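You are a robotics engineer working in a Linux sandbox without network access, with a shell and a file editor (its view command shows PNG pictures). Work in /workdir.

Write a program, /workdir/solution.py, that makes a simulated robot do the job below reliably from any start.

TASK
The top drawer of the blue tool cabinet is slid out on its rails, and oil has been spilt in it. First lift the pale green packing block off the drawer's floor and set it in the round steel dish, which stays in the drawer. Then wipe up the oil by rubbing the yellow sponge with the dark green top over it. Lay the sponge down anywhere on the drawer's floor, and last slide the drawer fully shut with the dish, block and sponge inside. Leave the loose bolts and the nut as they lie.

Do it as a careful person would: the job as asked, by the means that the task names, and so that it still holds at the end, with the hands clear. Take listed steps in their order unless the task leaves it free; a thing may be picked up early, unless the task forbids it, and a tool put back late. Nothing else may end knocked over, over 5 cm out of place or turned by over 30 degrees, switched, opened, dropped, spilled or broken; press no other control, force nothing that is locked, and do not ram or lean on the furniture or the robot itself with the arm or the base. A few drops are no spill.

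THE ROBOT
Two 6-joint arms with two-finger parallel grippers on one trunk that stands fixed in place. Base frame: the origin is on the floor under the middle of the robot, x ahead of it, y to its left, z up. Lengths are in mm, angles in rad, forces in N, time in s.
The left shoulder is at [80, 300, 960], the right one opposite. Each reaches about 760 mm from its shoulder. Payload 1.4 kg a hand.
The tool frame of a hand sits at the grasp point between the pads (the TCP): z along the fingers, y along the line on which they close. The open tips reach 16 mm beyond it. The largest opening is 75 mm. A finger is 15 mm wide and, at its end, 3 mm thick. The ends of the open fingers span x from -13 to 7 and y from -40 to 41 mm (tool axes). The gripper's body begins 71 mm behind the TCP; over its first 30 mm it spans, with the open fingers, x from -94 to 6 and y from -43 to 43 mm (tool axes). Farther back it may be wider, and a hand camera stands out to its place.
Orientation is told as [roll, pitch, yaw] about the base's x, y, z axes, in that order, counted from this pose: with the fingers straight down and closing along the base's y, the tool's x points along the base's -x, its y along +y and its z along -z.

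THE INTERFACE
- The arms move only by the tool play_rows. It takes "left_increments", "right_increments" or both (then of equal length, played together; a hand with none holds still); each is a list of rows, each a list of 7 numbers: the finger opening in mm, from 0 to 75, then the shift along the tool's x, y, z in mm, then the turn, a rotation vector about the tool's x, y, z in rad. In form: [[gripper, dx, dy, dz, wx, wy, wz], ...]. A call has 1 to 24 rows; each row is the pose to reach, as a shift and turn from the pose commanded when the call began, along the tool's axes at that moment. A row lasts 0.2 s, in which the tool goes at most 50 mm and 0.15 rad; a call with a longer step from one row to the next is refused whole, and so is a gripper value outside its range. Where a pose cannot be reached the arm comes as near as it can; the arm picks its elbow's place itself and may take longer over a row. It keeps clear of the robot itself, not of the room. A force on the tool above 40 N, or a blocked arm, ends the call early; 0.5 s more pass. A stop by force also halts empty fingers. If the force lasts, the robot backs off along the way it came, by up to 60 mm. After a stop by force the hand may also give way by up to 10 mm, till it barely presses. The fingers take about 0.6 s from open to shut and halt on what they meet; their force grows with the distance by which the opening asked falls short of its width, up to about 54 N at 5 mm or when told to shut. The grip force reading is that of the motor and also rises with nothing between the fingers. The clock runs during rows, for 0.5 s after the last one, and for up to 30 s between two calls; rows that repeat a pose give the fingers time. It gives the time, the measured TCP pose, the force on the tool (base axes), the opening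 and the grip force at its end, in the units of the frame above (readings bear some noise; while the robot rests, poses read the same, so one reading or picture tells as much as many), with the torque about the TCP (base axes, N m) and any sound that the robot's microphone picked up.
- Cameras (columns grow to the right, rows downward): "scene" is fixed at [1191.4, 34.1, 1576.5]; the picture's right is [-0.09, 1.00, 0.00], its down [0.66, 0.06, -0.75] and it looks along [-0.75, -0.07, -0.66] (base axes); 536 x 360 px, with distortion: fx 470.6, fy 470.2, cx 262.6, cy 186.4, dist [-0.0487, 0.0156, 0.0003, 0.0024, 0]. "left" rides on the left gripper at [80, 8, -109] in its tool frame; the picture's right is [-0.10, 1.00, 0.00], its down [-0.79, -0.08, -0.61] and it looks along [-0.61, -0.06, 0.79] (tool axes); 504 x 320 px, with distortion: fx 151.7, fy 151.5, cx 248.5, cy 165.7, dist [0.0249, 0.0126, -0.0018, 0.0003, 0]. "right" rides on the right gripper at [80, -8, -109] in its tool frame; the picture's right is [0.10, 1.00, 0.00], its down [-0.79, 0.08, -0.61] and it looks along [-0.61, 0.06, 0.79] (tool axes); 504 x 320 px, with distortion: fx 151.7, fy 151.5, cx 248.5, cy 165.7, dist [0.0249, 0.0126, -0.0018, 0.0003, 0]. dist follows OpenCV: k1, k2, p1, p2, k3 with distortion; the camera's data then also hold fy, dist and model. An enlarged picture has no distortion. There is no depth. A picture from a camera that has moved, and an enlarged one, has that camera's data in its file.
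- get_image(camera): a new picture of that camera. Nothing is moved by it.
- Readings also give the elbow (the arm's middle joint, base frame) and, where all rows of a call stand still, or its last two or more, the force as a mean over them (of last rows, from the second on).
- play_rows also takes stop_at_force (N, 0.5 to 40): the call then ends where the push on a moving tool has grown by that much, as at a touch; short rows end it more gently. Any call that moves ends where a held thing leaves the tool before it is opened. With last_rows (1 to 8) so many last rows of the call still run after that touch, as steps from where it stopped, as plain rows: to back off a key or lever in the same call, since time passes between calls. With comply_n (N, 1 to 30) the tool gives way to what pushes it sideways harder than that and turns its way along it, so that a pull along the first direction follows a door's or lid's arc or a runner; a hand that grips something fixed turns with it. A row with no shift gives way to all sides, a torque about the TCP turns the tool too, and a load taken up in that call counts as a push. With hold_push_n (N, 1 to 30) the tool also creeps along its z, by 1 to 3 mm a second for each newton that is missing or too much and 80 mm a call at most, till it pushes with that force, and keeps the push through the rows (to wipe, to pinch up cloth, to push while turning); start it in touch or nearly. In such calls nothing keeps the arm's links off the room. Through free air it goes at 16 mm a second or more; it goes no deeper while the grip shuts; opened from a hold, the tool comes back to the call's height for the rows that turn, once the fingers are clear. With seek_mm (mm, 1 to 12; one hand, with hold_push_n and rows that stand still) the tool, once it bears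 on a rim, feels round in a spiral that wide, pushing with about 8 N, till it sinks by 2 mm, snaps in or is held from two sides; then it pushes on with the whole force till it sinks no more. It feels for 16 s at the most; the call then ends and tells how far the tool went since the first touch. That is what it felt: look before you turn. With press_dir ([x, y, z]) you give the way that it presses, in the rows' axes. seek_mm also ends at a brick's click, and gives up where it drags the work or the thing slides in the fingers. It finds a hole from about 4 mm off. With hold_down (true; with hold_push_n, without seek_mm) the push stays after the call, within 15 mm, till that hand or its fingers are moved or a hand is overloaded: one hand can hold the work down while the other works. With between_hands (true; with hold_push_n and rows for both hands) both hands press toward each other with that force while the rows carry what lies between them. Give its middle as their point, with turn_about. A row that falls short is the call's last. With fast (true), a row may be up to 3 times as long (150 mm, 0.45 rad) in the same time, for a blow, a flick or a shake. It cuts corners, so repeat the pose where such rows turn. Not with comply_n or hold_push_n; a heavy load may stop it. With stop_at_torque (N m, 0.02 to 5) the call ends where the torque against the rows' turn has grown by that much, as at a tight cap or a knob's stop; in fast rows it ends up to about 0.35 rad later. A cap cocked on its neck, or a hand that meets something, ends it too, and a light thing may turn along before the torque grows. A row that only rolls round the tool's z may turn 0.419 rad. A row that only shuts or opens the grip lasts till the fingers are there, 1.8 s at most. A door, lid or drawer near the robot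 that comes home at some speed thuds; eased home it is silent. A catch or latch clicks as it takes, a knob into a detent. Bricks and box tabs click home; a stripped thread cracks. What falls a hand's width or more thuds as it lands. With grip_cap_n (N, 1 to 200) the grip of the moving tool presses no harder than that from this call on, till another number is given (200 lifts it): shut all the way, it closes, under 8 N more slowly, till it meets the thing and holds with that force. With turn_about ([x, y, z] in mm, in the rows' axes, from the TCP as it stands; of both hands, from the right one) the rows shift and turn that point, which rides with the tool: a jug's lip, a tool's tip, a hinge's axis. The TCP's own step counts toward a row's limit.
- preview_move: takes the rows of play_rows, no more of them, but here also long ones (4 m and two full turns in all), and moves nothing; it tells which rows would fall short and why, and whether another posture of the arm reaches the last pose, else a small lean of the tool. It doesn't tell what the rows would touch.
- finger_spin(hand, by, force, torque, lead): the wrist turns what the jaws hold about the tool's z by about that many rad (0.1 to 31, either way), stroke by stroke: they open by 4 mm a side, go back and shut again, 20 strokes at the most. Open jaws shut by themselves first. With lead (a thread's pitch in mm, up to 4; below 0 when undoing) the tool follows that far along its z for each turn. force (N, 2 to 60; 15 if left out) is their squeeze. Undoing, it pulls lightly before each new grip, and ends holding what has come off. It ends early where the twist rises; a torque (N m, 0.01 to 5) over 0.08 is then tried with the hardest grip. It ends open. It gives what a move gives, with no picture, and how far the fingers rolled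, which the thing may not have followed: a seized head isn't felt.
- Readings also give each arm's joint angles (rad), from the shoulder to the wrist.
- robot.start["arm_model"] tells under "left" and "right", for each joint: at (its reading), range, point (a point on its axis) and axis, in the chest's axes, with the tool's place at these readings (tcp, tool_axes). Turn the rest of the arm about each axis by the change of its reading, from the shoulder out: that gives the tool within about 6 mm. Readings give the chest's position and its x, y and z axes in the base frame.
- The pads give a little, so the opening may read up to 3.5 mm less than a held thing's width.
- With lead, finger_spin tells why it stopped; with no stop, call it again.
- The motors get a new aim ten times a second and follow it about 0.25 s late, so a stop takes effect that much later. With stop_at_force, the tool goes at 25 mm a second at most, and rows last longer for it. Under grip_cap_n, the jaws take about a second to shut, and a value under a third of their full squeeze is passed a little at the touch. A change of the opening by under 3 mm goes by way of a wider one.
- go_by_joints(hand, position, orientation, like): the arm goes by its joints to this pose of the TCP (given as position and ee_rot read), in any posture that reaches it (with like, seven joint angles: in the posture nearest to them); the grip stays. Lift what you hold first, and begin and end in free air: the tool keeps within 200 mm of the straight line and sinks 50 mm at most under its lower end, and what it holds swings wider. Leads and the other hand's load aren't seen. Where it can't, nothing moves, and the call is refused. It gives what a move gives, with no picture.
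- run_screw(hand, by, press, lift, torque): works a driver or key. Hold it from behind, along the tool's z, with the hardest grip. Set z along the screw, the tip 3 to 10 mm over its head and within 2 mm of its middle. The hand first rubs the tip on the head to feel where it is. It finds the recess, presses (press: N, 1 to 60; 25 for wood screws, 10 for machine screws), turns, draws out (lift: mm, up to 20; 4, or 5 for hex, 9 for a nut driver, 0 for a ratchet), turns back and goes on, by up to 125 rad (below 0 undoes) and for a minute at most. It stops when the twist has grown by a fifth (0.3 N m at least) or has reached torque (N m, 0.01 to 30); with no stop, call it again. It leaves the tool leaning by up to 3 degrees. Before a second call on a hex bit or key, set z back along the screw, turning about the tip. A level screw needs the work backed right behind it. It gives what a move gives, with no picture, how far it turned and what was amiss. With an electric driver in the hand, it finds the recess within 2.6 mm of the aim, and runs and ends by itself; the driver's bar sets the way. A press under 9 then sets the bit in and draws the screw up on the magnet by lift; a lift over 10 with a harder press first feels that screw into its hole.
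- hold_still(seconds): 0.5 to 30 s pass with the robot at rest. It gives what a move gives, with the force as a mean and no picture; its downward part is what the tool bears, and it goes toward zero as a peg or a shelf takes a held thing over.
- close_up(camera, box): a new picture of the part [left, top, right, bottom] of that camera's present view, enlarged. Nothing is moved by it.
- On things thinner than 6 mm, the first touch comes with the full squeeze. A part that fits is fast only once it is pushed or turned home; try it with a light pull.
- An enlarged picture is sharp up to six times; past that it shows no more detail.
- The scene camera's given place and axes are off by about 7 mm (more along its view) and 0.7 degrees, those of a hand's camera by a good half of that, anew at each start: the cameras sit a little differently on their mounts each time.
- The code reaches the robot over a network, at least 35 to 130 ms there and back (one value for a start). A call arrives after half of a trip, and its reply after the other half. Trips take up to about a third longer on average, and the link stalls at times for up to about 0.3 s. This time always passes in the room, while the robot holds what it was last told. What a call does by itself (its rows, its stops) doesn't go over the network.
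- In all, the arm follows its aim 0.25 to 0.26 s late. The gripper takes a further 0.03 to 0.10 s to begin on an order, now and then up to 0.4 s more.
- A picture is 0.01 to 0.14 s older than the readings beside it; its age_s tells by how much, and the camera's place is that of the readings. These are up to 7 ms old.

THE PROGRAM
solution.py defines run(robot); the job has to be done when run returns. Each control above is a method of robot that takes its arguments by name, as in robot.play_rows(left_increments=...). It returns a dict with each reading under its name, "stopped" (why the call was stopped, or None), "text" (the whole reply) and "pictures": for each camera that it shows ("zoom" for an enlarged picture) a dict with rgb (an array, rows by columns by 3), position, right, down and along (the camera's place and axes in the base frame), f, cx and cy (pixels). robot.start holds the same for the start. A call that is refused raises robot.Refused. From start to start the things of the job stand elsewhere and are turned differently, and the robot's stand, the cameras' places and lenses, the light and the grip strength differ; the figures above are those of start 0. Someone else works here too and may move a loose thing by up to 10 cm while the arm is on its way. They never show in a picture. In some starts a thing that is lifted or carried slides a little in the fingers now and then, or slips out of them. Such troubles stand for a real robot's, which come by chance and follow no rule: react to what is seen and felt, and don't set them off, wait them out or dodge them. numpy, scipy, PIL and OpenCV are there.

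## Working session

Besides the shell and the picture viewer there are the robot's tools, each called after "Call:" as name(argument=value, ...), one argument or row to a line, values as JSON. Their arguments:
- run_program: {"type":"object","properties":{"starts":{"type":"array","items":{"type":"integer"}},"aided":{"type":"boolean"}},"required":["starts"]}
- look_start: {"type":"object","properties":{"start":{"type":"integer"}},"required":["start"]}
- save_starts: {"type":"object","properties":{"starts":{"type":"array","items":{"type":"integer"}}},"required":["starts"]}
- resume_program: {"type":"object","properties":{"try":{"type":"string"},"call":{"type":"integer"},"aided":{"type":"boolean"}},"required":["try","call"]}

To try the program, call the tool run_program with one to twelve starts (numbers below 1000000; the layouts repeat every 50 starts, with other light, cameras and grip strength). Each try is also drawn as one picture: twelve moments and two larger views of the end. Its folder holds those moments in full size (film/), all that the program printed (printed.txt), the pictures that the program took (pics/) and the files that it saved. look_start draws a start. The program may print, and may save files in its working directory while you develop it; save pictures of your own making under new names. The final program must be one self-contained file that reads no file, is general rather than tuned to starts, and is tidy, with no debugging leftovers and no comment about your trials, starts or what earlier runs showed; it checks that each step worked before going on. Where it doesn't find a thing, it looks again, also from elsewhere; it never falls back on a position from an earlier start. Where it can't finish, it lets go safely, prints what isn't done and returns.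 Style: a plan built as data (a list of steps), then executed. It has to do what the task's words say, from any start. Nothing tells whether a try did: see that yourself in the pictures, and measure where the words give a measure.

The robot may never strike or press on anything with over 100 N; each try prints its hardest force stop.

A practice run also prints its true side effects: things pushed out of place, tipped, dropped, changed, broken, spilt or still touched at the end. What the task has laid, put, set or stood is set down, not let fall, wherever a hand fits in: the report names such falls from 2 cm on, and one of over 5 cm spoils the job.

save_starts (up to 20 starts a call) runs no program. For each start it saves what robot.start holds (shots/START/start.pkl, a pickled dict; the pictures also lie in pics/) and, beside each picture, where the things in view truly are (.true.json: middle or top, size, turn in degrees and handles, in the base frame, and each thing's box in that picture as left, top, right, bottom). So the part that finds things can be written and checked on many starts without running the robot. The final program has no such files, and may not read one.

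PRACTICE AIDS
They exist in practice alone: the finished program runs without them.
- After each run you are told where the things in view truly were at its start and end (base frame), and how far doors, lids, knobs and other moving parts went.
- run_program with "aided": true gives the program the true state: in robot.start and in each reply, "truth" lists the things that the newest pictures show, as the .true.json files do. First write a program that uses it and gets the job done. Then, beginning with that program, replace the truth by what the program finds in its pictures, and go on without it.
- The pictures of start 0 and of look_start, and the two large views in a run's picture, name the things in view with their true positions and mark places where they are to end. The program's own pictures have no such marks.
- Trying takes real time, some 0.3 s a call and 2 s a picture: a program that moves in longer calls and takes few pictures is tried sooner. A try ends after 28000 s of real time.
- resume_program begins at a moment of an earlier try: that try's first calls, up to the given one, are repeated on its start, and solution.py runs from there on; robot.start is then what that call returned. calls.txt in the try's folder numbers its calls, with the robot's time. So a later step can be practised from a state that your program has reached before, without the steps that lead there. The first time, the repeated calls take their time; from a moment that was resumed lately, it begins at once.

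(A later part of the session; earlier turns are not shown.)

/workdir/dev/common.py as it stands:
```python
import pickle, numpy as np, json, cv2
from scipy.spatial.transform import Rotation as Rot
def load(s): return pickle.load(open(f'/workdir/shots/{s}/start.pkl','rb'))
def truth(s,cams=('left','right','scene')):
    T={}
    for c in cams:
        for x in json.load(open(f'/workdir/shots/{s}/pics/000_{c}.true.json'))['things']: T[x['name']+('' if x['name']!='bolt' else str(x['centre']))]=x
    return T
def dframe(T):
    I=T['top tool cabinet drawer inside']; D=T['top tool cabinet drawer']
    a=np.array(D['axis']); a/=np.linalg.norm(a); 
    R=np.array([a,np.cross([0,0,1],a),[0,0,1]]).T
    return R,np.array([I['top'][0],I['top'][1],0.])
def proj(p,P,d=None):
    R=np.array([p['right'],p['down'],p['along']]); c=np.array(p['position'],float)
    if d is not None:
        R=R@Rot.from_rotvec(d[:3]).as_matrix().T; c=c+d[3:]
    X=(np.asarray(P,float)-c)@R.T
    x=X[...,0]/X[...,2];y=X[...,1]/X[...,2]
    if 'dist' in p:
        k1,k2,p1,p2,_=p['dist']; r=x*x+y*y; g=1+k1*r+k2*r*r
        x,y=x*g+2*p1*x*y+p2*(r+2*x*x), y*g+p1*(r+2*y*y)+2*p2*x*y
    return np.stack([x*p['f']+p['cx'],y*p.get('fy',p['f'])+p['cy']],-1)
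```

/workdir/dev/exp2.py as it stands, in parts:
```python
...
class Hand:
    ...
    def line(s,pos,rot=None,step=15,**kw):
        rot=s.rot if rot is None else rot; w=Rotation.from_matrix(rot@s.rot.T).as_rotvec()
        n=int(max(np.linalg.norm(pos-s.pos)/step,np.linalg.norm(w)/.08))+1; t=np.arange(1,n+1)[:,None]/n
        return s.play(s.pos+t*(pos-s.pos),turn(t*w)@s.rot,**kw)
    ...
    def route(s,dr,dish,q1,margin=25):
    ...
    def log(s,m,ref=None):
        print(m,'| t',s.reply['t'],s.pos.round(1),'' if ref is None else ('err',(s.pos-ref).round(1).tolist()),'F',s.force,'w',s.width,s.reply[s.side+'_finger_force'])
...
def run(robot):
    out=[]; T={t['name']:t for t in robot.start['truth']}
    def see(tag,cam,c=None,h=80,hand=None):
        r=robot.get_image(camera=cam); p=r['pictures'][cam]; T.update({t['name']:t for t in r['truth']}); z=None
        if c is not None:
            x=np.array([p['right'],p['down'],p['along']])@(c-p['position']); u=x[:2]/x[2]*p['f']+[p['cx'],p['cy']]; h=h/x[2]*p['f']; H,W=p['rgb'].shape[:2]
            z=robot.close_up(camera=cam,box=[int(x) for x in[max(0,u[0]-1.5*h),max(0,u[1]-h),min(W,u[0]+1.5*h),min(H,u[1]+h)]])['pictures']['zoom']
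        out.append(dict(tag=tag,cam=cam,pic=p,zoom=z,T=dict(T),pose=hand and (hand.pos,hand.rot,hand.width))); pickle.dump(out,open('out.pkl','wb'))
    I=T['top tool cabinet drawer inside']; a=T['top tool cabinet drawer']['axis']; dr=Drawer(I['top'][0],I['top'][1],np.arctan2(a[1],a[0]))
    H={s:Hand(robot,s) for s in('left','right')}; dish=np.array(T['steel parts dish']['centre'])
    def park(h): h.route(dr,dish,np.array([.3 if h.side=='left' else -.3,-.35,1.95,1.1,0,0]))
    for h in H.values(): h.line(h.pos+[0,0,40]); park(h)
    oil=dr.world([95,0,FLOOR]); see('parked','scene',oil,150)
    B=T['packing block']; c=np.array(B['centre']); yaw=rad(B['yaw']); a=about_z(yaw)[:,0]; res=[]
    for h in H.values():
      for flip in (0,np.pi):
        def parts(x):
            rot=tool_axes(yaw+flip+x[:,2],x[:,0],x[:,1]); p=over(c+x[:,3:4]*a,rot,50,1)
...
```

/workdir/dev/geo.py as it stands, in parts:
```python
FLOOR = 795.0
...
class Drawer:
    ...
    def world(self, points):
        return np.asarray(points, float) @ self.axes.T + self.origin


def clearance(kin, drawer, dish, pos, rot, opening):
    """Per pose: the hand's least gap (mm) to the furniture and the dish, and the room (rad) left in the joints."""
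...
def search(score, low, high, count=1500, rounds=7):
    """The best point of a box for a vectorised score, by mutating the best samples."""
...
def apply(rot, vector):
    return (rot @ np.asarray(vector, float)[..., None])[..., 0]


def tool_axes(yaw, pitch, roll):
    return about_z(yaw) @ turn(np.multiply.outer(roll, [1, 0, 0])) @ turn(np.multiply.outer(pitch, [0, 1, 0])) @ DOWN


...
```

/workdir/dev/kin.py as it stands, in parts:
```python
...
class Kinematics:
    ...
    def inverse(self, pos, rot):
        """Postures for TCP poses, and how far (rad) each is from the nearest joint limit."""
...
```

```bash
cd /workdir/dev; head -52 ../runs/007_start15/printed.txt | cut -c1-170; cat > vo.py <<'E'
from common import *
import sys
o=pickle.load(open(f'../runs/{sys.argv[1]}/out.pkl','rb')); ims=[]
sel=[int(i) for i in sys.argv[2].split(',')] if len(sys.argv)>2 else range(len(o))
for i in sel:
    e=o[i]; p=e['zoom'] or e['pic']; im=p['rgb'][:,:,::-1]; im=cv2.resize(im,(390,int(390*im.shape[0]/im.shape[1])))[:260]; im=cv2.copyMakeBorder(im,0,260-im.shape[0],0,0,0)
    cv2.putText(im,f"{i} {e['tag']}",(4,16),0,.55,(0,0,255),2); ims.append(im)
while len(ims)%4: ims.append(ims[0]*0)
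cv2.imwrite('v.png',np.vstack([np.hstack(ims[i:i+4]) for i in range(0,len(ims),4)]))
E
python3 vo.py 007_start15
```

```text
route lift 0.00 gap 60 None | t 3.1 [ 290.7  370.1 1026. ] ('err', [-0.1, -1.2, 0.8]) F [-0.1 -0.5 -2.5] w 75.0 0.2
route lift 0.00 gap 85 None | t 6.3 [ 287.7 -371.2 1027.3] ('err', [-1.4, -0.4, 2.4]) F [-1.8  1.2 -2.9] w 75.0 0.1
left 18.699685188245347 [-0.19 -0.11  0.03  3.36 -0.07  0.09  0.11 -1.09 -2.65]
route lift 0.00 gap 14 None | t 11.8 [447.1 -48.8 876.9] ('err', [7.5, 3.3, 11.0]) F [-6.5  5.3  0.1] w 57.9 0.0
hover | t 15.3 [438.6 -52.6 870.7] ('err', [-1.0, -0.5, 4.8]) F [-6.6  6.6 -1.1] w 57.9 0.0
low | t 18.2 [439.1 -52.2 839.3] ('err', [-0.5, -0.1, 1.4]) F [-6.   5.4 -1.8] w 57.9 0.0
step | t 19.1 [439.8 -51.7 839. ] ('err', [0.2, 0.4, 23.1]) F [-1.8  1.6 -0.1] w 57.9 0.0
step | t 19.8 [440.4 -53.2 836.3] ('err', [0.8, -1.1, 20.4]) F [ 2.7 -2.5  0.8] w 57.9 0.1
step | t 20.6 [440.  -53.1 833.1] ('err', [0.4, -1.0, 17.2]) F [ 2.6 -2.6  1.2] w 57.9 0.0
step | t 21.4 [439.5 -52.5 828.7] ('err', [-0.1, -0.4, 12.8]) F [ 2.1 -2.5  0.4] w 57.9 0.2
step | t 22.2 [438.2 -52.3 822.8] ('err', [-1.4, -0.2, 6.9]) F [-3.3  3.   0.4] w 57.9 0.1
step | t 23.0 [439.7 -52.4 822.9] ('err', [0.1, -0.3, 7.0]) F [ 2.9 -2.1 -0.2] w 57.9 0.0
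step | t 23.8 [440.2 -52.3 820.1] ('err', [0.6, -0.2, 4.2]) F [ 0.7 -0.5  0.3] w 57.9 0.1
step | t 24.5 [439.9 -52.1 817.1] ('err', [0.3, -0.0, 1.2]) F [ 0.2 -1.   1.1] w 57.9 0.1
step | t 25.3 [440.  -52.2 817. ] ('err', [0.4, -0.1, 1.1]) F [ 7.  -5.9  4.1] w 57.9 0.1
step | t 26.1 [440.  -52.2 816.9] ('err', [0.4, -0.1, 1.0]) F [ 6.9 -5.6  3.9] w 57.9 0.0
step | t 26.8 [439.6 -52.5 816.6] ('err', [0.0, -0.4, 0.7]) F [ 1.7 -2.7  4.1] w 57.9 0.0
step | t 27.6 [439.6 -52.6 816.6] ('err', [0.0, -0.5, 0.7]) F [ 4.8 -3.9  5.2] w 57.9 0.1
step | t 28.4 [439.4 -52.7 816.1] ('err', [-0.2, -0.6, 0.2]) F [ 5.4 -4.   6.8] w 57.9 0.1
pre | t 33.5 [441.4 -53.2 832.2] ('err', [1.8, -1.1, 16.3]) F [11.4 -8.7 -0.4] w 57.9 0.0
touch stopped in row 3 (left hand): the force on the tool changed by as much as was asked; the commanded pose now lies on the row's line, as far along as the tool got | t
shut | t 36.1 [439.4 -51.8 822.6] ('err', [-0.2, 0.3, 6.7]) F [ 6.1 -4.1 -0.6] w 0.0 40.9
lifted | t 37.8 [439.5 -52.5 892.4] ('err', [-0.1, -0.4, 76.5]) F [-3.   2.2  0.3] w 0.0 41.0
{'name': 'packing block', 'centre': [472.0, -138.0, 803.0], 'size': [72.0, 40.0, 16.0], 'yaw': 145.0, 'tilt': 0, 'foot_top_z': [795.0, 811.0]} [445. -57. 803.]
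route lift 0.00 gap 36 None | t 40.1 [368.8 116.2 875.8] ('err', [-2.6, -0.2, -3.3]) F [ 6.9 -5.5  0.5] w 0.0 41.5
touch stopped in row 12 (left hand): the force on the tool changed by as much as was asked; the commanded pose now lies on the row's line, as far along as the tool got | 
{'name': 'packing block', 'centre': [472.0, -138.0, 803.0], 'size': [72.0, 40.0, 16.0], 'yaw': 145.0, 'tilt': 0, 'foot_top_z': [795.0, 811.0]} [376. 115. 816.]
{'name': 'packing block', 'centre': [473.0, -138.0, 803.0], 'size': [72.0, 40.0, 16.0], 'yaw': 145.0, 'tilt': 0, 'foot_top_z': [795.0, 811.0]}
route lift 0.04 gap 28 None | t 51.5 [ 292.7  371.3 1031.8] ('err', [1.9, 0.0, 6.6]) F [ 4.  -0.2  3.9] w 51.8 0.2
right 18.978556373406075 [-0.56  0.06 -0.33]
route lift 0.06 gap 27 None | t 56.6 [ 615.8 -148.4  884.5] ('err', [-1.3, 0.7, 6.9]) F [-11.9  -4.9  -0.8] w 75.0 0.1
at sponge | t 65.4 [ 616.6 -149.5  822.7] ('err', [-0.5, -0.4, 0.1]) F [-7.5 -2.5  0. ] w 75.0 0.0
grip | t 66.7 [ 617.1 -149.2  822.9]  F [-4.8 -2.1  0.4] w 55.7 3.6
grip | t 68.4 [ 618.3 -149.3  823.2]  F [-4.4 -1.6 -0.1] w 48.6 4.4
grip | t 69.8 [ 618.9 -148.5  824.8]  F [6.1 2.3 1.8] w 35.5 7.7
lifted | t 71.1 [ 620.8 -147.8  863.3] ('err', [3.7, 1.3, 40.7]) F [-4.2 -1.5 -0.5] w 35.4 7.3
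{'name': 'sponge', 'centre': [627.0, -153.0, 848.0], 'corners': [[680.0, -153.0, 836.0], [614.0, -102.0, 836.0], [575.0, -153.0, 836.0], [641.0, -204.0, 836.0]], 'top_z':
route lift 0.00 gap 38 None | t 73.4 [501.9 -65.7 834.6] ('err', [-3.6, -1.1, -12.0]) F [ 9.6  7.1 -0.5] w 35.4 7.9
down | t 77.8 [506.7 -63.8 828.6] ('err', [1.2, 0.8, 7.0]) F [4.2 2.7 1. ] w 35.4 7.6
pressed | t 80.0 [508.  -63.1 821.8] ('err', [2.5, 1.5, 0.2]) F [-1.9 -1.6  4.4] w 35.5 8.7
["right joints allow a turn about the tool's z of: [0.349, -3.665]", 'chest position: [0.1, -0.0, 960.0]', 'chest axes: [[1.0, 0.0, 0.0001], [0.0, 1.0, 0.0], [-0.0001, 0.
rub None | t 85.3 [518.3 -59.9 816.6] ('err', [12.8, 4.7, -5.0]) F [0.  6.3 9.4] w 35.7 9.3
[520.0, -63.0, 810.0] 827.0
rub None | t 90.9 [529.2 -83.7 815.7] ('err', [23.7, -19.1, -5.9]) F [1.9 7.1 9.4] w 35.7 9.7
[531.0, -87.0, 810.0] 827.0
rub None | t 96.4 [523.8 -81.5 815.2] ('err', [18.3, -16.9, -6.4]) F [-0.7  6.6 10.1] w 35.8 10.1
[526.0, -85.0, 810.0] 827.0
route lift 0.00 gap 47 None | t 99.5 [ 614.  -158.6  840.1] ('err', [-3.1, -9.5, -7.5]) F [0.5 0.9 0.4] w 35.4 7.7
route lift 0.02 gap 28 None | t 110.6 [ 289.  -368.6 1021.5] ('err', [-0.1, 2.2, -3.4]) F [4.5 0.6 4.8] w 75.0 0.1
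left 24.606186276783966 [-120.65    0.91   -0.57]
route lift 0.08 gap 24 None | t 116.0 [ 272.5 -121.8  922.3] ('err', [-0.6, 3.9, 2.0]) F [-0.7 11.6 -1.3] w 0.0 42.5
push -10 None 4.3 | t 120.9 [ 294.3 -103.5  916.9] ('err', [-10.6, -9.6, -3.4]) F [-2.3  0.2  0. ] w 0.0 41.8
```

View /workdir/dev/v.png

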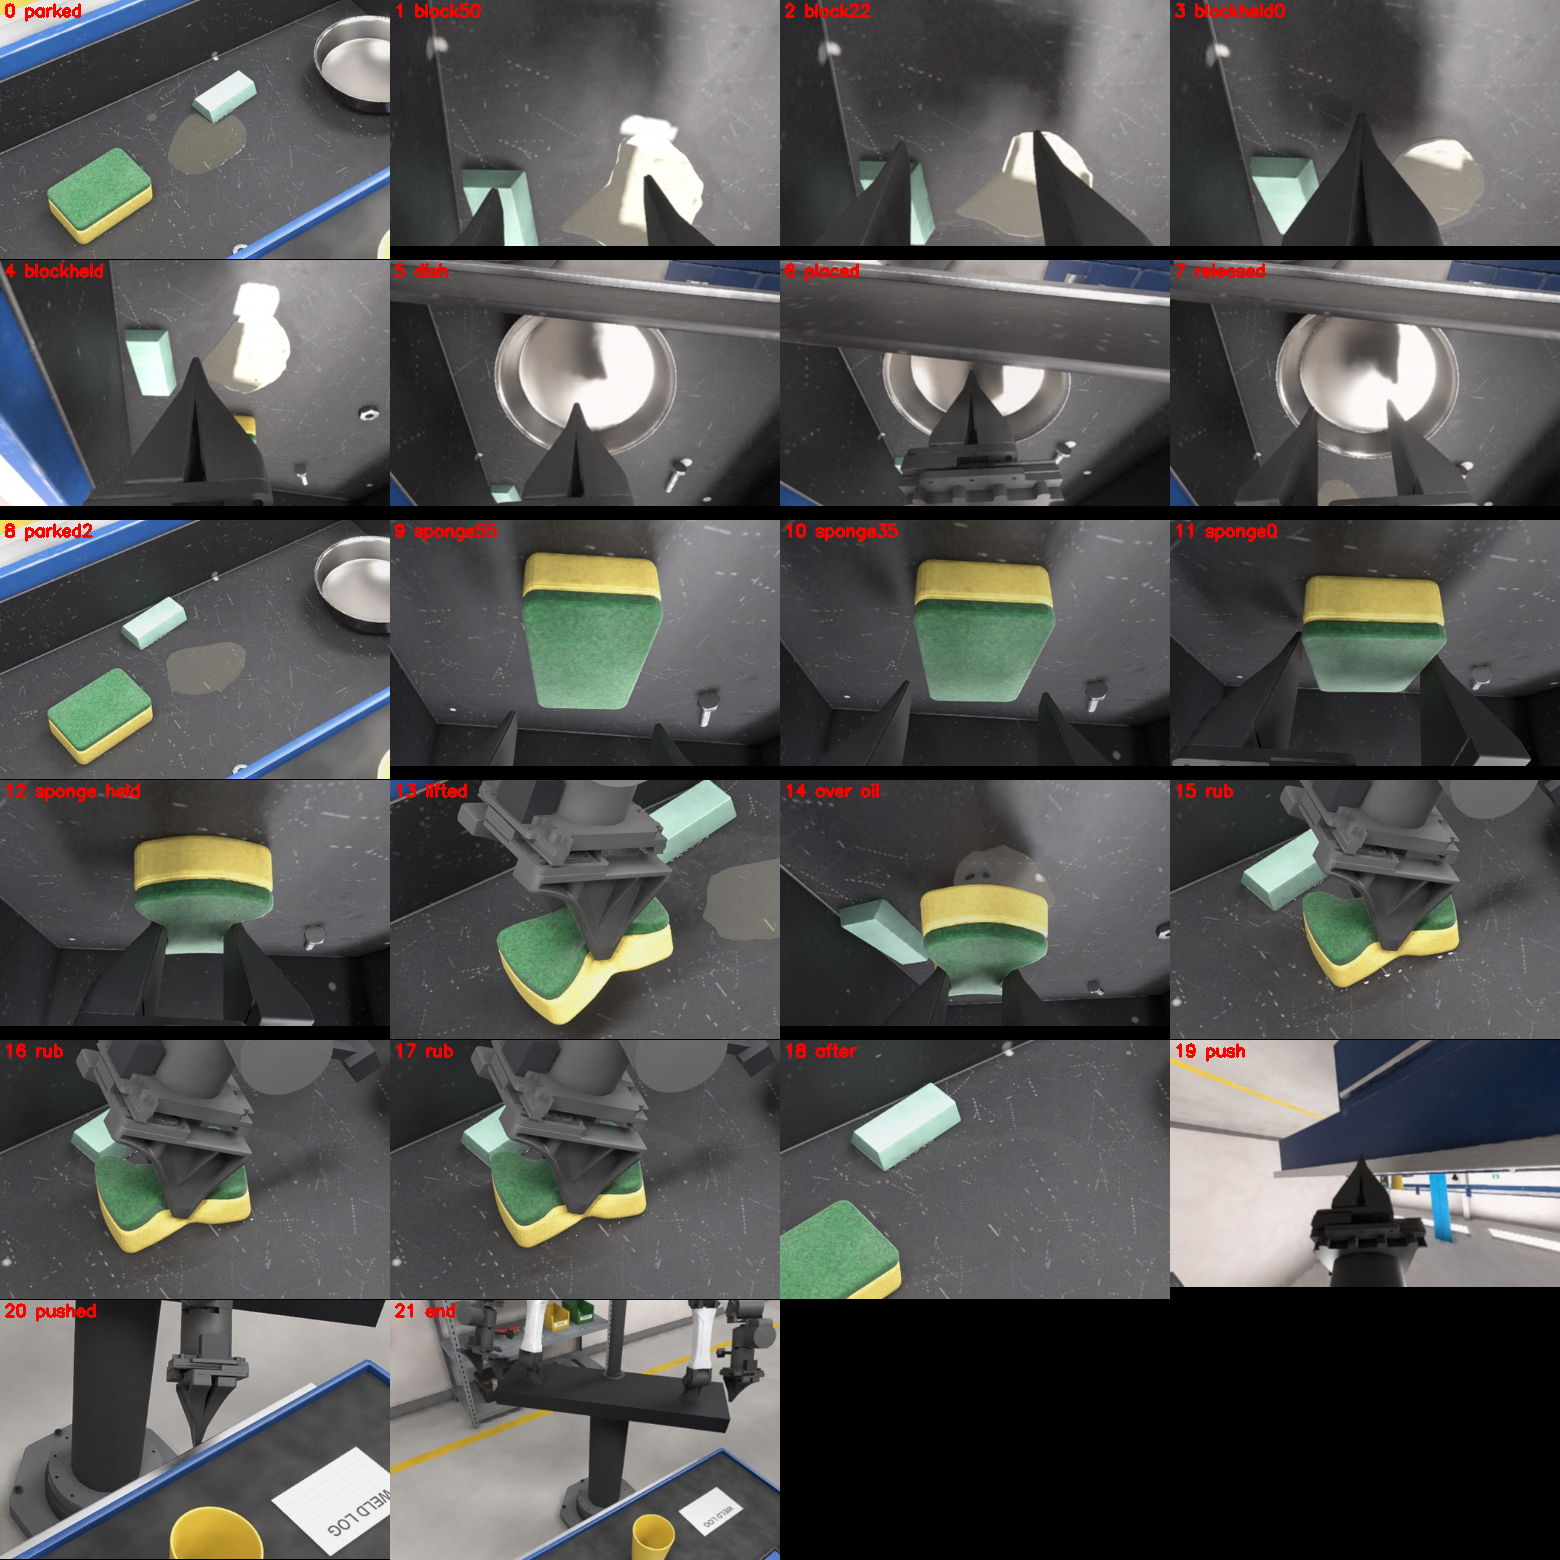

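```bash
cd /workdir/dev; cat > exp3.py <<'E'

def run(robot):
    out=[]; T={t['name']:t for t in robot.start['truth']}
    def see(tag,cam,c=None,h=80,hand=None,full=True):
        p=z=None
        if full: r=robot.get_image(camera=cam); p=r['pictures'][cam]; T.update({t['name']:t for t in r['truth']})
        else: p=robot.start['pictures'][cam]
        if c is not None:
            x=np.array([p['right'],p['down'],p['along']])@(c-p['position']); u=x[:2]/x[2]*p['f']+[p['cx'],p['cy']]; h=h/x[2]*p['f']; H,W=p['rgb'].shape[:2]
            z=robot.close_up(camera=cam,box=[int(x) for x in[max(0,u[0]-1.5*h),max(0,u[1]-h),min(W,u[0]+1.5*h),min(H,u[1]+h)]])['pictures']['zoom']
        out.append(dict(tag=tag,cam=cam,pic=p,zoom=z,T=dict(T),pose=hand and (hand.pos,hand.rot,hand.width)))
    I=T['top tool cabinet drawer inside']; a=T['top tool cabinet drawer']['axis']; dr=Drawer(I['top'][0],I['top'][1],np.arctan2(a[1],a[0]))
    H={s:Hand(robot,s) for s in('left','right')}; dish=np.array(T['steel parts dish']['centre']); Hand.log=lambda *a:None
    def park(h,w=1.1): h.route(dr,dish,np.array([.3 if h.side=='left' else -.3,-.45,2.0,w,0,0]))
    for h in H.values():
        h.line(h.pos+[0,0,40]); park(h); h.opening=0; park(h,0.); see('shut',h.side,h.pos,32,h); h.opening=75; park(h)
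    see('oil','scene',dr.world([95,0,FLOOR]),110); see('mid','scene',dr.world([50,0,FLOOR]),230,full=False)
    for n,side in(('packing block','left'),('sponge','right')):
        c=np.array(T[n]['centre']); h=H[side]
        def f(x):
            r=tool_axes(x[:,0],x[:,1],x[:,2]); p=c+x[:,3:6]; g,m=clearance(h.kin,dr,dish,p,r,75); d=apply(np.swapaxes(r,1,2),c-p)-[80,0,-109]; cam=p+apply(r,[80,0,-109])
            return np.minimum(g,35)*2+np.minimum(m,.1)*500-np.linalg.norm(d,axis=1)*.2-deg(np.arccos(d@[-.2,0,.98]/np.linalg.norm(d,axis=1)))*.5-np.linalg.norm((cam-c)[:,:2],axis=1)*.2
        x,v=search(f,[-3,-.9,-.6,-200,-200,90],[3,.9,.6,200,200,220],500)
        h.route(dr,dish,h.kin.inverse(c+x[3:],tool_axes(*x[:3]))[0],35); see(n,side,c,90,h); see(n,'scene',np.array(T[n]['centre']),80,h,False); park(h)
    pickle.dump(out,open('out.pkl','wb'))
E
sed '/^def run/,$d' exp2.py > hand0.py; cat kin.py geo.py hand0.py exp3.py > ../solution.py
```

```text
(no output)
```

Call:
run_program(
  starts=[4,12,17,21,26,18],
  aided=true,
)

```text
start 4: the program ran to its end; ended at 40 s after 25 calls; force stops 0; side effects: sponge was laid on the spill, not wiped over it; picture: runs/008_start4/film.png
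truly, at the start (base frame, mm): packing block middle [501.0, -64.0, 803.0], turned 92.0 degrees; steel parts dish middle [412.0, 79.0, 816.0], turned -145.0 degrees; sponge middle [680.0, -136.0, 811.0]; top tool cabinet drawer inside top [648.0, -3.0, 795.0], turned -45.0 degrees; top tool cabinet drawer middle [577.0, -74.0, 838.0], slid to 375.0 (shut 0.0, open 375.0); bolt middle [638.0, 115.0, 803.0], turned -41.0 degrees; index card middle [728.0, 304.0, 961.0], turned -45.0 degrees; rubber stamp middle [778.0, 467.0, 997.0], turned -45.0 degrees; nut middle [727.0, 7.0, 799.0], turned -25.0 degrees
truly, at the end (base frame, mm): packing block middle [501.0, -64.0, 803.0], turned 92.0 degrees; steel parts dish middle [412.0, 79.0, 816.0], turned -145.0 degrees; sponge middle [680.0, -136.0, 811.0]; top tool cabinet drawer inside top [648.0, -3.0, 795.0], turned -45.0 degrees; top tool cabinet drawer middle [577.0, -74.0, 838.0], slid to 375.0 (shut 0.0, open 375.0)
truly, parts that move: top tool cabinet drawer slides from 0 (shut) to 375 (open) mm: 375 at the start, 375 to 375 on the way, 375 at the end
solution.py:242: RuntimeWarning: invalid value encountered in arccos
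  return np.minimum(g,35)*2+np.minimum(m,.1)*500-np.linalg.norm(d,axis=1)*.2-deg(np.arccos(d@[-.2,0,.98]/np.linalg.norm(d,axis=1)))*.5-np.linalg.norm((cam-c)[:,:2],axis=1)*.2

start 12: the program ran to its end; ended at 39 s after 25 calls; force stops 0; side effects: sponge was laid on the spill, not wiped over it; picture: runs/008_start12/film.png
truly, at the start (base frame, mm): packing block middle [461.0, 141.0, 803.0], turned 148.0 degrees; steel parts dish middle [513.0, 303.0, 816.0], turned -109.0 degrees; sponge middle [569.0, -152.0, 811.0]; top tool cabinet drawer inside top [606.0, 90.0, 795.0], turned -90.0 degrees; top tool cabinet drawer middle [505.0, 90.0, 838.0], slid to 375.0 (shut 0.0, open 375.0); bolt middle [682.0, 180.0, 803.0], turned -86.0 degrees; nut middle [669.0, 41.0, 799.0], turned -70.0 degrees; bolt middle [667.0, -125.0, 803.0], turned -61.0 degrees; index card middle [880.0, 250.0, 961.0], turned -90.0 degrees
truly, at the end (base frame, mm): packing block middle [461.0, 141.0, 803.0], turned 148.0 degrees; steel parts dish middle [496.0, 247.0, 816.0], turned -109.0 degrees; sponge middle [569.0, -152.0, 811.0]; top tool cabinet drawer inside top [606.0, 90.0, 795.0], turned -90.0 degrees; top tool cabinet drawer middle [505.0, 90.0, 838.0], slid to 375.0 (shut 0.0, open 375.0)
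truly, parts that move: top tool cabinet drawer slides from 0 (shut) to 375 (open) mm: 375 at the start, 375 to 375 on the way, 375 at the end; second tool cabinet drawer slides from 0 (shut) to 375 (open) mm: 0 at the start, 0 to 0 on the way, 0 at the end
solution.py:242: RuntimeWarning: invalid value encountered in arccos
  return np.minimum(g,35)*2+np.minimum(m,.1)*500-np.linalg.norm(d,axis=1)*.2-deg(np.arccos(d@[-.2,0,.98]/np.linalg.norm(d,axis=1)))*.5-np.linalg.norm((cam-c)[:,:2],axis=1)*.2

start 17: the program ran to its end; ended at 41 s after 27 calls; force stops 0; side effects: sponge was laid on the spill, not wiped over it; picture: runs/008_start17/film.png
truly, at the start (base frame, mm): packing block middle [435.0, 1.0, 803.0], turned 148.0 degrees; steel parts dish middle [409.0, 214.0, 816.0], turned 54.0 degrees; sponge middle [689.0, -117.0, 811.0]; top tool cabinet drawer inside top [577.0, 68.0, 795.0], turned -45.0 degrees; top tool cabinet drawer middle [506.0, -3.0, 838.0], slid to 375.0 (shut 0.0, open 375.0); bolt middle [568.0, 185.0, 803.0], turned -41.0 degrees; index card middle [658.0, 375.0, 961.0], turned -45.0 degrees; nut middle [656.0, 78.0, 799.0], turned -25.0 degrees; second tool cabinet drawer middle [771.0, 262.0, 687.0], slid to 0.0 (shut 0.0, open 375.0); plastic cup middle [806.0, 240.0, 1010.0], turned -45.0 degrees
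truly, at the end (base frame, mm): packing block middle [435.0, 1.0, 803.0], turned 148.0 degrees; steel parts dish middle [409.0, 214.0, 816.0], turned 54.0 degrees; sponge middle [689.0, -117.0, 811.0]; top tool cabinet drawer inside top [577.0, 68.0, 795.0], turned -45.0 degrees; top tool cabinet drawer middle [506.0, -3.0, 838.0], slid to 375.0 (shut 0.0, open 375.0); index card middle [658.0, 375.0, 961.0], turned -45.0 degrees; bolt middle [568.0, 185.0, 803.0], turned -41.0 degrees
truly, parts that move: top tool cabinet drawer slides from 0 (shut) to 375 (open) mm: 375 at the start, 375 to 375 on the way, 375 at the end; second tool cabinet drawer slides from 0 (shut) to 375 (open) mm: 0 at the start, 0 to 0 on the way, 0 at the end
solution.py:242: RuntimeWarning: invalid value encountered in arccos
  return np.minimum(g,35)*2+np.minimum(m,.1)*500-np.linalg.norm(d,axis=1)*.2-deg(np.arccos(d@[-.2,0,.98]/np.linalg.norm(d,axis=1)))*.5-np.linalg.norm((cam-c)[:,:2],axis=1)*.2

start 21: the program ran to its end; ended at 37 s after 25 calls; force stops 0; side effects: sponge was laid on the spill, not wiped over it; picture: runs/008_start21/film.png
truly, at the start (base frame, mm): packing block middle [421.0, -69.0, 803.0], turned 105.0 degrees; steel parts dish middle [337.0, 76.0, 816.0], turned -167.0 degrees; sponge middle [639.0, -118.0, 811.0]; top tool cabinet drawer inside top [577.0, -3.0, 795.0], turned -45.0 degrees; top tool cabinet drawer middle [506.0, -74.0, 838.0], slid to 375.0 (shut 0.0, open 375.0); bolt middle [568.0, 115.0, 803.0], turned -41.0 degrees; index card middle [658.0, 304.0, 961.0], turned -45.0 degrees; rubber stamp middle [707.0, 467.0, 997.0], turned -45.0 degrees
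truly, at the end (base frame, mm): packing block middle [421.0, -69.0, 803.0], turned 105.0 degrees; steel parts dish middle [337.0, 76.0, 816.0], turned -167.0 degrees; sponge middle [639.0, -118.0, 811.0]; top tool cabinet drawer inside top [577.0, -3.0, 795.0], turned -45.0 degrees; top tool cabinet drawer middle [506.0, -74.0, 838.0], slid to 375.0 (shut 0.0, open 375.0); index card middle [658.0, 304.0, 961.0], turned -45.0 degrees; bolt middle [568.0, 115.0, 803.0], turned -41.0 degrees; rubber stamp middle [707.0, 467.0, 997.0], turned -45.0 degrees
truly, parts that move: top tool cabinet drawer slides from 0 (shut) to 375 (open) mm: 375 at the start, 375 to 375 on the way, 375 at the end; second tool cabinet drawer slides from 0 (shut) to 375 (open) mm: 0 at the start, 0 to 0 on the way, 0 at the end
solution.py:242: RuntimeWarning: invalid value encountered in arccos
  return np.minimum(g,35)*2+np.minimum(m,.1)*500-np.linalg.norm(d,axis=1)*.2-deg(np.arccos(d@[-.2,0,.98]/np.linalg.norm(d,axis=1)))*.5-np.linalg.norm((cam-c)[:,:2],axis=1)*.2

start 26: the program ran to its end; ended at 39 s after 25 calls; force stops 0; side effects: sponge was laid on the spill, not wiped over it; picture: runs/008_start26/film.png
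truly, at the start (base frame, mm): packing block middle [502.0, 79.0, 803.0], turned -9.0 degrees; steel parts dish middle [651.0, 149.0, 816.0], turned 37.0 degrees; sponge middle [380.0, -217.0, 811.0]; top tool cabinet drawer inside top [563.0, -82.0, 795.0], turned -135.0 degrees; top tool cabinet drawer middle [492.0, -11.0, 838.0], slid to 375.0 (shut 0.0, open 375.0); bolt middle [454.0, -278.0, 803.0], turned -106.0 degrees; nut middle [573.0, -161.0, 799.0], turned -115.0 degrees; bolt middle [680.0, -73.0, 803.0], turned -131.0 degrees; plastic cup middle [735.0, -311.0, 1010.0], turned -135.0 degrees; second tool cabinet drawer middle [757.0, -276.0, 687.0], slid to 0.0 (shut 0.0, open 375.0)
truly, at the end (base frame, mm): packing block middle [502.0, 79.0, 803.0], turned -9.0 degrees; steel parts dish middle [651.0, 149.0, 816.0], turned 37.0 degrees; sponge middle [380.0, -217.0, 811.0]; top tool cabinet drawer inside top [563.0, -82.0, 795.0], turned -135.0 degrees; top tool cabinet drawer middle [492.0, -11.0, 838.0], slid to 375.0 (shut 0.0, open 375.0); bolt middle [454.0, -278.0, 803.0], turned -106.0 degrees; nut middle [573.0, -161.0, 799.0], turned -115.0 degrees
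truly, parts that move: top tool cabinet drawer slides from 0 (shut) to 375 (open) mm: 375 at the start, 375 to 375 on the way, 375 at the end; second tool cabinet drawer slides from 0 (shut) to 375 (open) mm: 0 at the start, 0 to 0 on the way, 0 at the end
solution.py:242: RuntimeWarning: invalid value encountered in arccos
  return np.minimum(g,35)*2+np.minimum(m,.1)*500-np.linalg.norm(d,axis=1)*.2-deg(np.arccos(d@[-.2,0,.98]/np.linalg.norm(d,axis=1)))*.5-np.linalg.norm((cam-c)[:,:2],axis=1)*.2

start 18: the program ran to its end; ended at 40 s after 27 calls; force stops 0; side effects: sponge was laid on the spill, not wiped over it; picture: runs/008_start18/film.png
truly, at the start (base frame, mm): packing block middle [414.0, 16.0, 803.0], turned -136.0 degrees; steel parts dish middle [366.0, 158.0, 816.0], turned -144.0 degrees; sponge middle [668.0, -203.0, 812.0]; top tool cabinet drawer inside top [577.0, 68.0, 795.0], turned -45.0 degrees; top tool cabinet drawer middle [506.0, -3.0, 838.0], slid to 375.0 (shut 0.0, open 375.0); bolt middle [568.0, 185.0, 803.0], turned -41.0 degrees; nut middle [656.0, 78.0, 799.0], turned -25.0 degrees; index card middle [658.0, 375.0, 961.0], turned -45.0 degrees; second tool cabinet drawer middle [771.0, 262.0, 687.0], slid to 0.0 (shut 0.0, open 375.0); plastic cup middle [806.0, 240.0, 1010.0], turned -45.0 degrees
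truly, at the end (base frame, mm): packing block middle [414.0, 16.0, 803.0], turned -136.0 degrees; steel parts dish middle [366.0, 158.0, 816.0], turned -144.0 degrees; sponge middle [668.0, -203.0, 812.0]; top tool cabinet drawer inside top [577.0, 68.0, 795.0], turned -45.0 degrees; top tool cabinet drawer middle [506.0, -3.0, 838.0], slid to 375.0 (shut 0.0, open 375.0); index card middle [658.0, 375.0, 961.0], turned -45.0 degrees; bolt middle [568.0, 185.0, 803.0], turned -41.0 degrees
truly, parts that move: top tool cabinet drawer slides from 0 (shut) to 375 (open) mm: 375 at the start, 375 to 375 on the way, 375 at the end; second tool cabinet drawer slides from 0 (shut) to 375 (open) mm: 0 at the start, 0 to 0 on the way, 0 at the end
solution.py:242: RuntimeWarning: invalid value encountered in arccos
  return np.minimum(g,35)*2+np.minimum(m,.1)*500-np.linalg.norm(d,axis=1)*.2-deg(np.arccos(d@[-.2,0,.98]/np.linalg.norm(d,axis=1)))*.5-np.linalg.norm((cam-c)[:,:2],axis=1)*.2
```

```bash
cd /workdir/dev; cat > v3.py <<'E'
from common import *
rows=[]
for s in (4,12,17,21,26,18):
    o=pickle.load(open(f'../runs/008_start{s}/out.pkl','rb'))
    rows.append(np.hstack([cv2.resize(p['rgb'][:,:,::-1],(285,190),interpolation=cv2.INTER_AREA) for p in (o[0]['zoom'],o[2]['pic'],o[2]['zoom'],o[4]['pic'],o[6]['pic'])]))
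cv2.imwrite('v.png',np.vstack(rows))
E
python3 v3.py
```

```text
(no output)
```

View /workdir/dev/v.png

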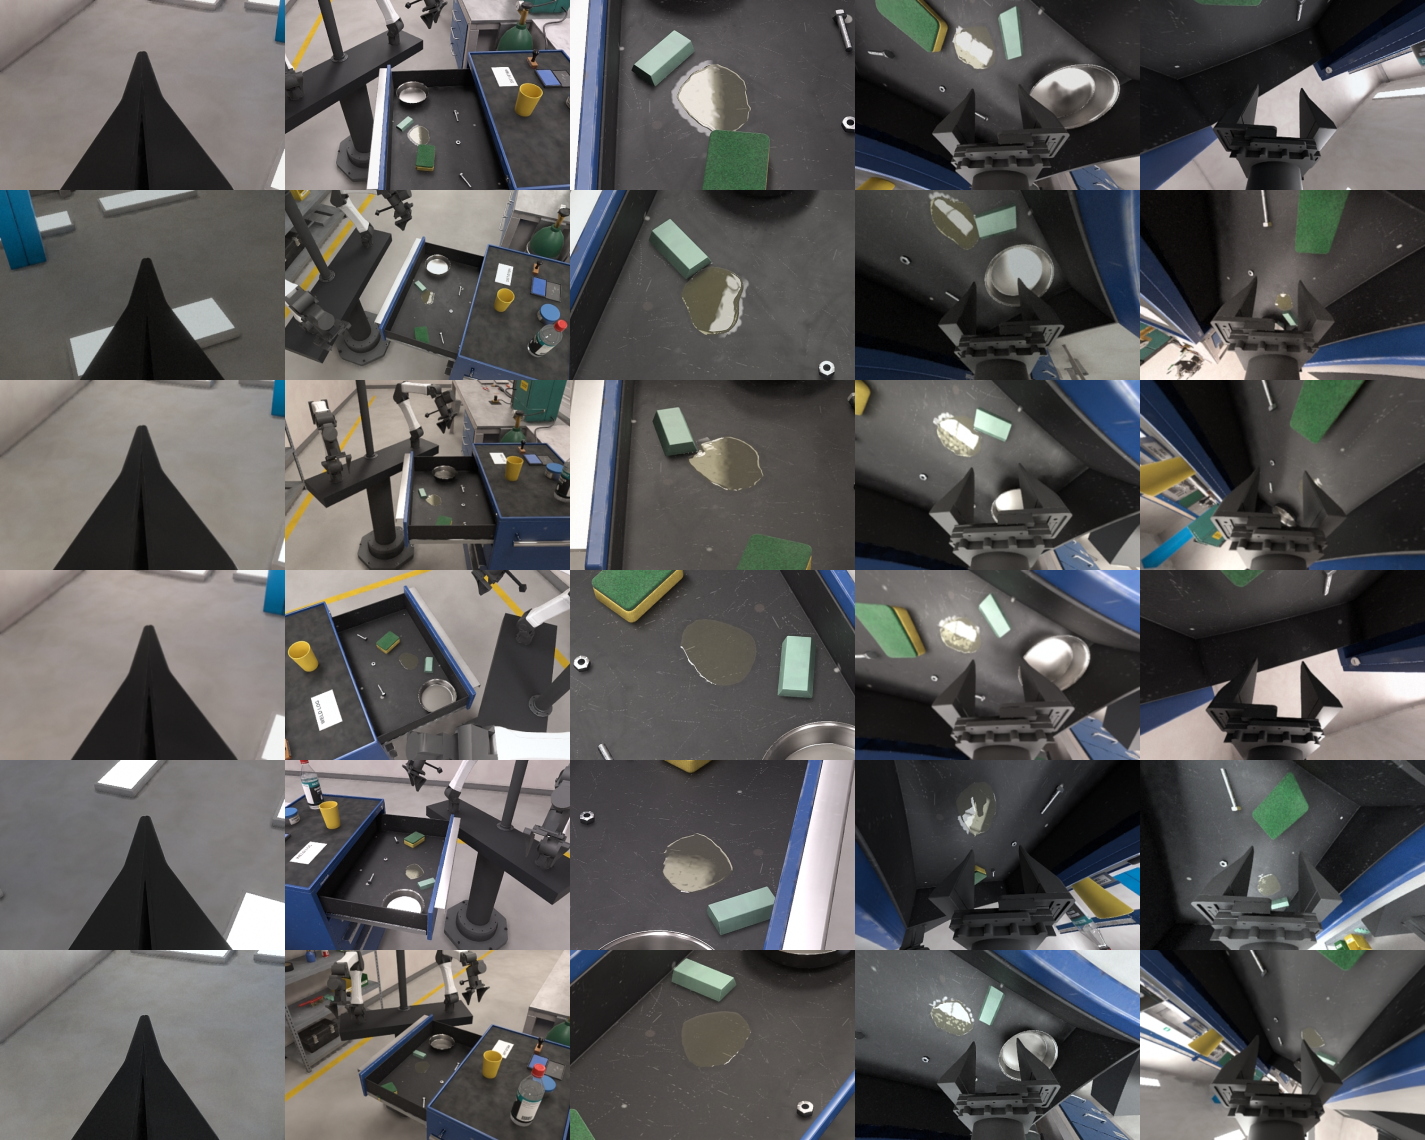

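```bash
cd /workdir/dev; cat > t1.py <<'E'
from common import *
for s in (4,12,17,21,26,18):
    o=pickle.load(open(f'../runs/008_start{s}/out.pkl','rb'))
    for e in o[:2]:
        z=e['zoom']; g=z['rgb'].mean(2); p,r,w=e['pose']; th=(g[-10:,230:270].mean()+np.median(g[:100]))/2
        n,l=cv2.connectedComponents((g<th).astype(np.uint8)); m=l==l[-5,250]; ys,xs=np.nonzero(m); y=ys.min(); x=xs[ys<y+10].mean()
        C=np.array([z['right'],z['down'],z['along']]); d=r.T@C.T@[(x-z['cx'])/z['f'],(y-z['cy'])/z['f'],1]; c=r.T@(z['position']-p)
        print(s,e['cam'],c.round(1),(c+d*(7-c[0])/d[0]).round(1),w,g[-10:,230:270].mean().round(),np.median(g[:100]).round(),z['rgb'].shape,z['f'])
def wb(im):
    f=im.astype(np.float32); m=f.mean(2); ok=(m>30)&(m<230)&(np.ptp(f,axis=2)<0.25*m)
    g=np.median(f[ok]/m[ok,None],0); return f/g
import collections
pts=[]
def add(p):
    f=cv2.GaussianBlur(wb(p['rgb']),(0,0),1)+8; r,g,b=np.moveaxis(f,2,0); m=f.mean(2)>30
    pts.append(np.c_[np.log(g/r)[m],np.log(b/g)[m]])
for s in (4,12,17,21,26,18):
    for e in pickle.load(open(f'../runs/008_start{s}/out.pkl','rb'))[2:]: add(e['zoom'])
for e in pickle.load(open(f'../runs/007_start15/out.pkl','rb'))[:19]: add(e['zoom'])
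P=np.vstack(pts); H,_,_=np.histogram2d(P[:,1],P[:,0],(500,500),((-1.3,.4),(-.4,1.0))); H=np.log1p(H); im=cv2.applyColorMap((H/7*255).clip(0,255).astype(np.uint8),cv2.COLORMAP_JET)
for a in np.arange(-.2,1,.2): x=int((a+.4)/1.4*500); cv2.line(im,(x,0),(x,500),(255,255,255),1); cv2.putText(im,f'{a:.1f}',(x,12),0,.4,(255,255,255))
for a in np.arange(-1.2,.4,.2): y=int((a+1.3)/1.7*500); cv2.line(im,(0,y),(500,y),(255,255,255),1); cv2.putText(im,f'{a:.1f}',(0,y),0,.4,(255,255,255))
cv2.imwrite('v.png',cv2.resize(im,(700,700)))
E
python3 t1.py
```

```text
4 left [  80.5    7.9 -109.7] [ 7.   0.6 18.2] 0.0 15.0 141.0 (319, 504, 3) 682.3
4 right [  81.1   -8.1 -108.7] [ 7.  -1.9 21.5] 0.0 17.0 132.0 (319, 504, 3) 681.4
12 left [  79.9    8.3 -108.9] [7.  1.9 7. ] 0.0 12.0 89.0 (319, 504, 3) 672.3
12 right [  80.4   -8.6 -109.8] [ 7.  -5.1 11.6] 0.0 28.0 141.0 (319, 504, 3) 682.3
17 left [  80.5    8.  -109.1] [ 7.  -0.1 22.6] 0.0 16.0 146.0 (319, 504, 3) 672.3
17 right [  80.3   -8.7 -109.6] [ 7.  55.7 32.4] 0.0 26.0 163.0 (319, 504, 3) 672.3
21 left [  80.6    8.2 -109.5] [ 7.   2.5 14.4] 0.0 21.0 155.0 (319, 504, 3) 672.3
21 right [  80.8   -8.7 -109.2] [ 7.  52.  28.9] 0.0 26.0 195.0 (319, 504, 3) 681.4
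26 left [  80.2    8.  -109.4] [ 7.   0.8 14.5] 0.0 17.0 121.0 (319, 504, 3) 682.3
26 right [  80.8   -8.4 -108.8] [ 7.  -6.7 12.7] 0.0 27.0 120.0 (319, 504, 3) 681.4
18 left [  80.4    8.5 -108.8] [7.  0.7 9. ] 0.0 18.0 139.0 (319, 504, 3) 672.3
18 right [  80.6   -7.7 -110.4] [ 7.   0.6 14.3] 0.0 19.0 173.0 (319, 504, 3) 682.3
```

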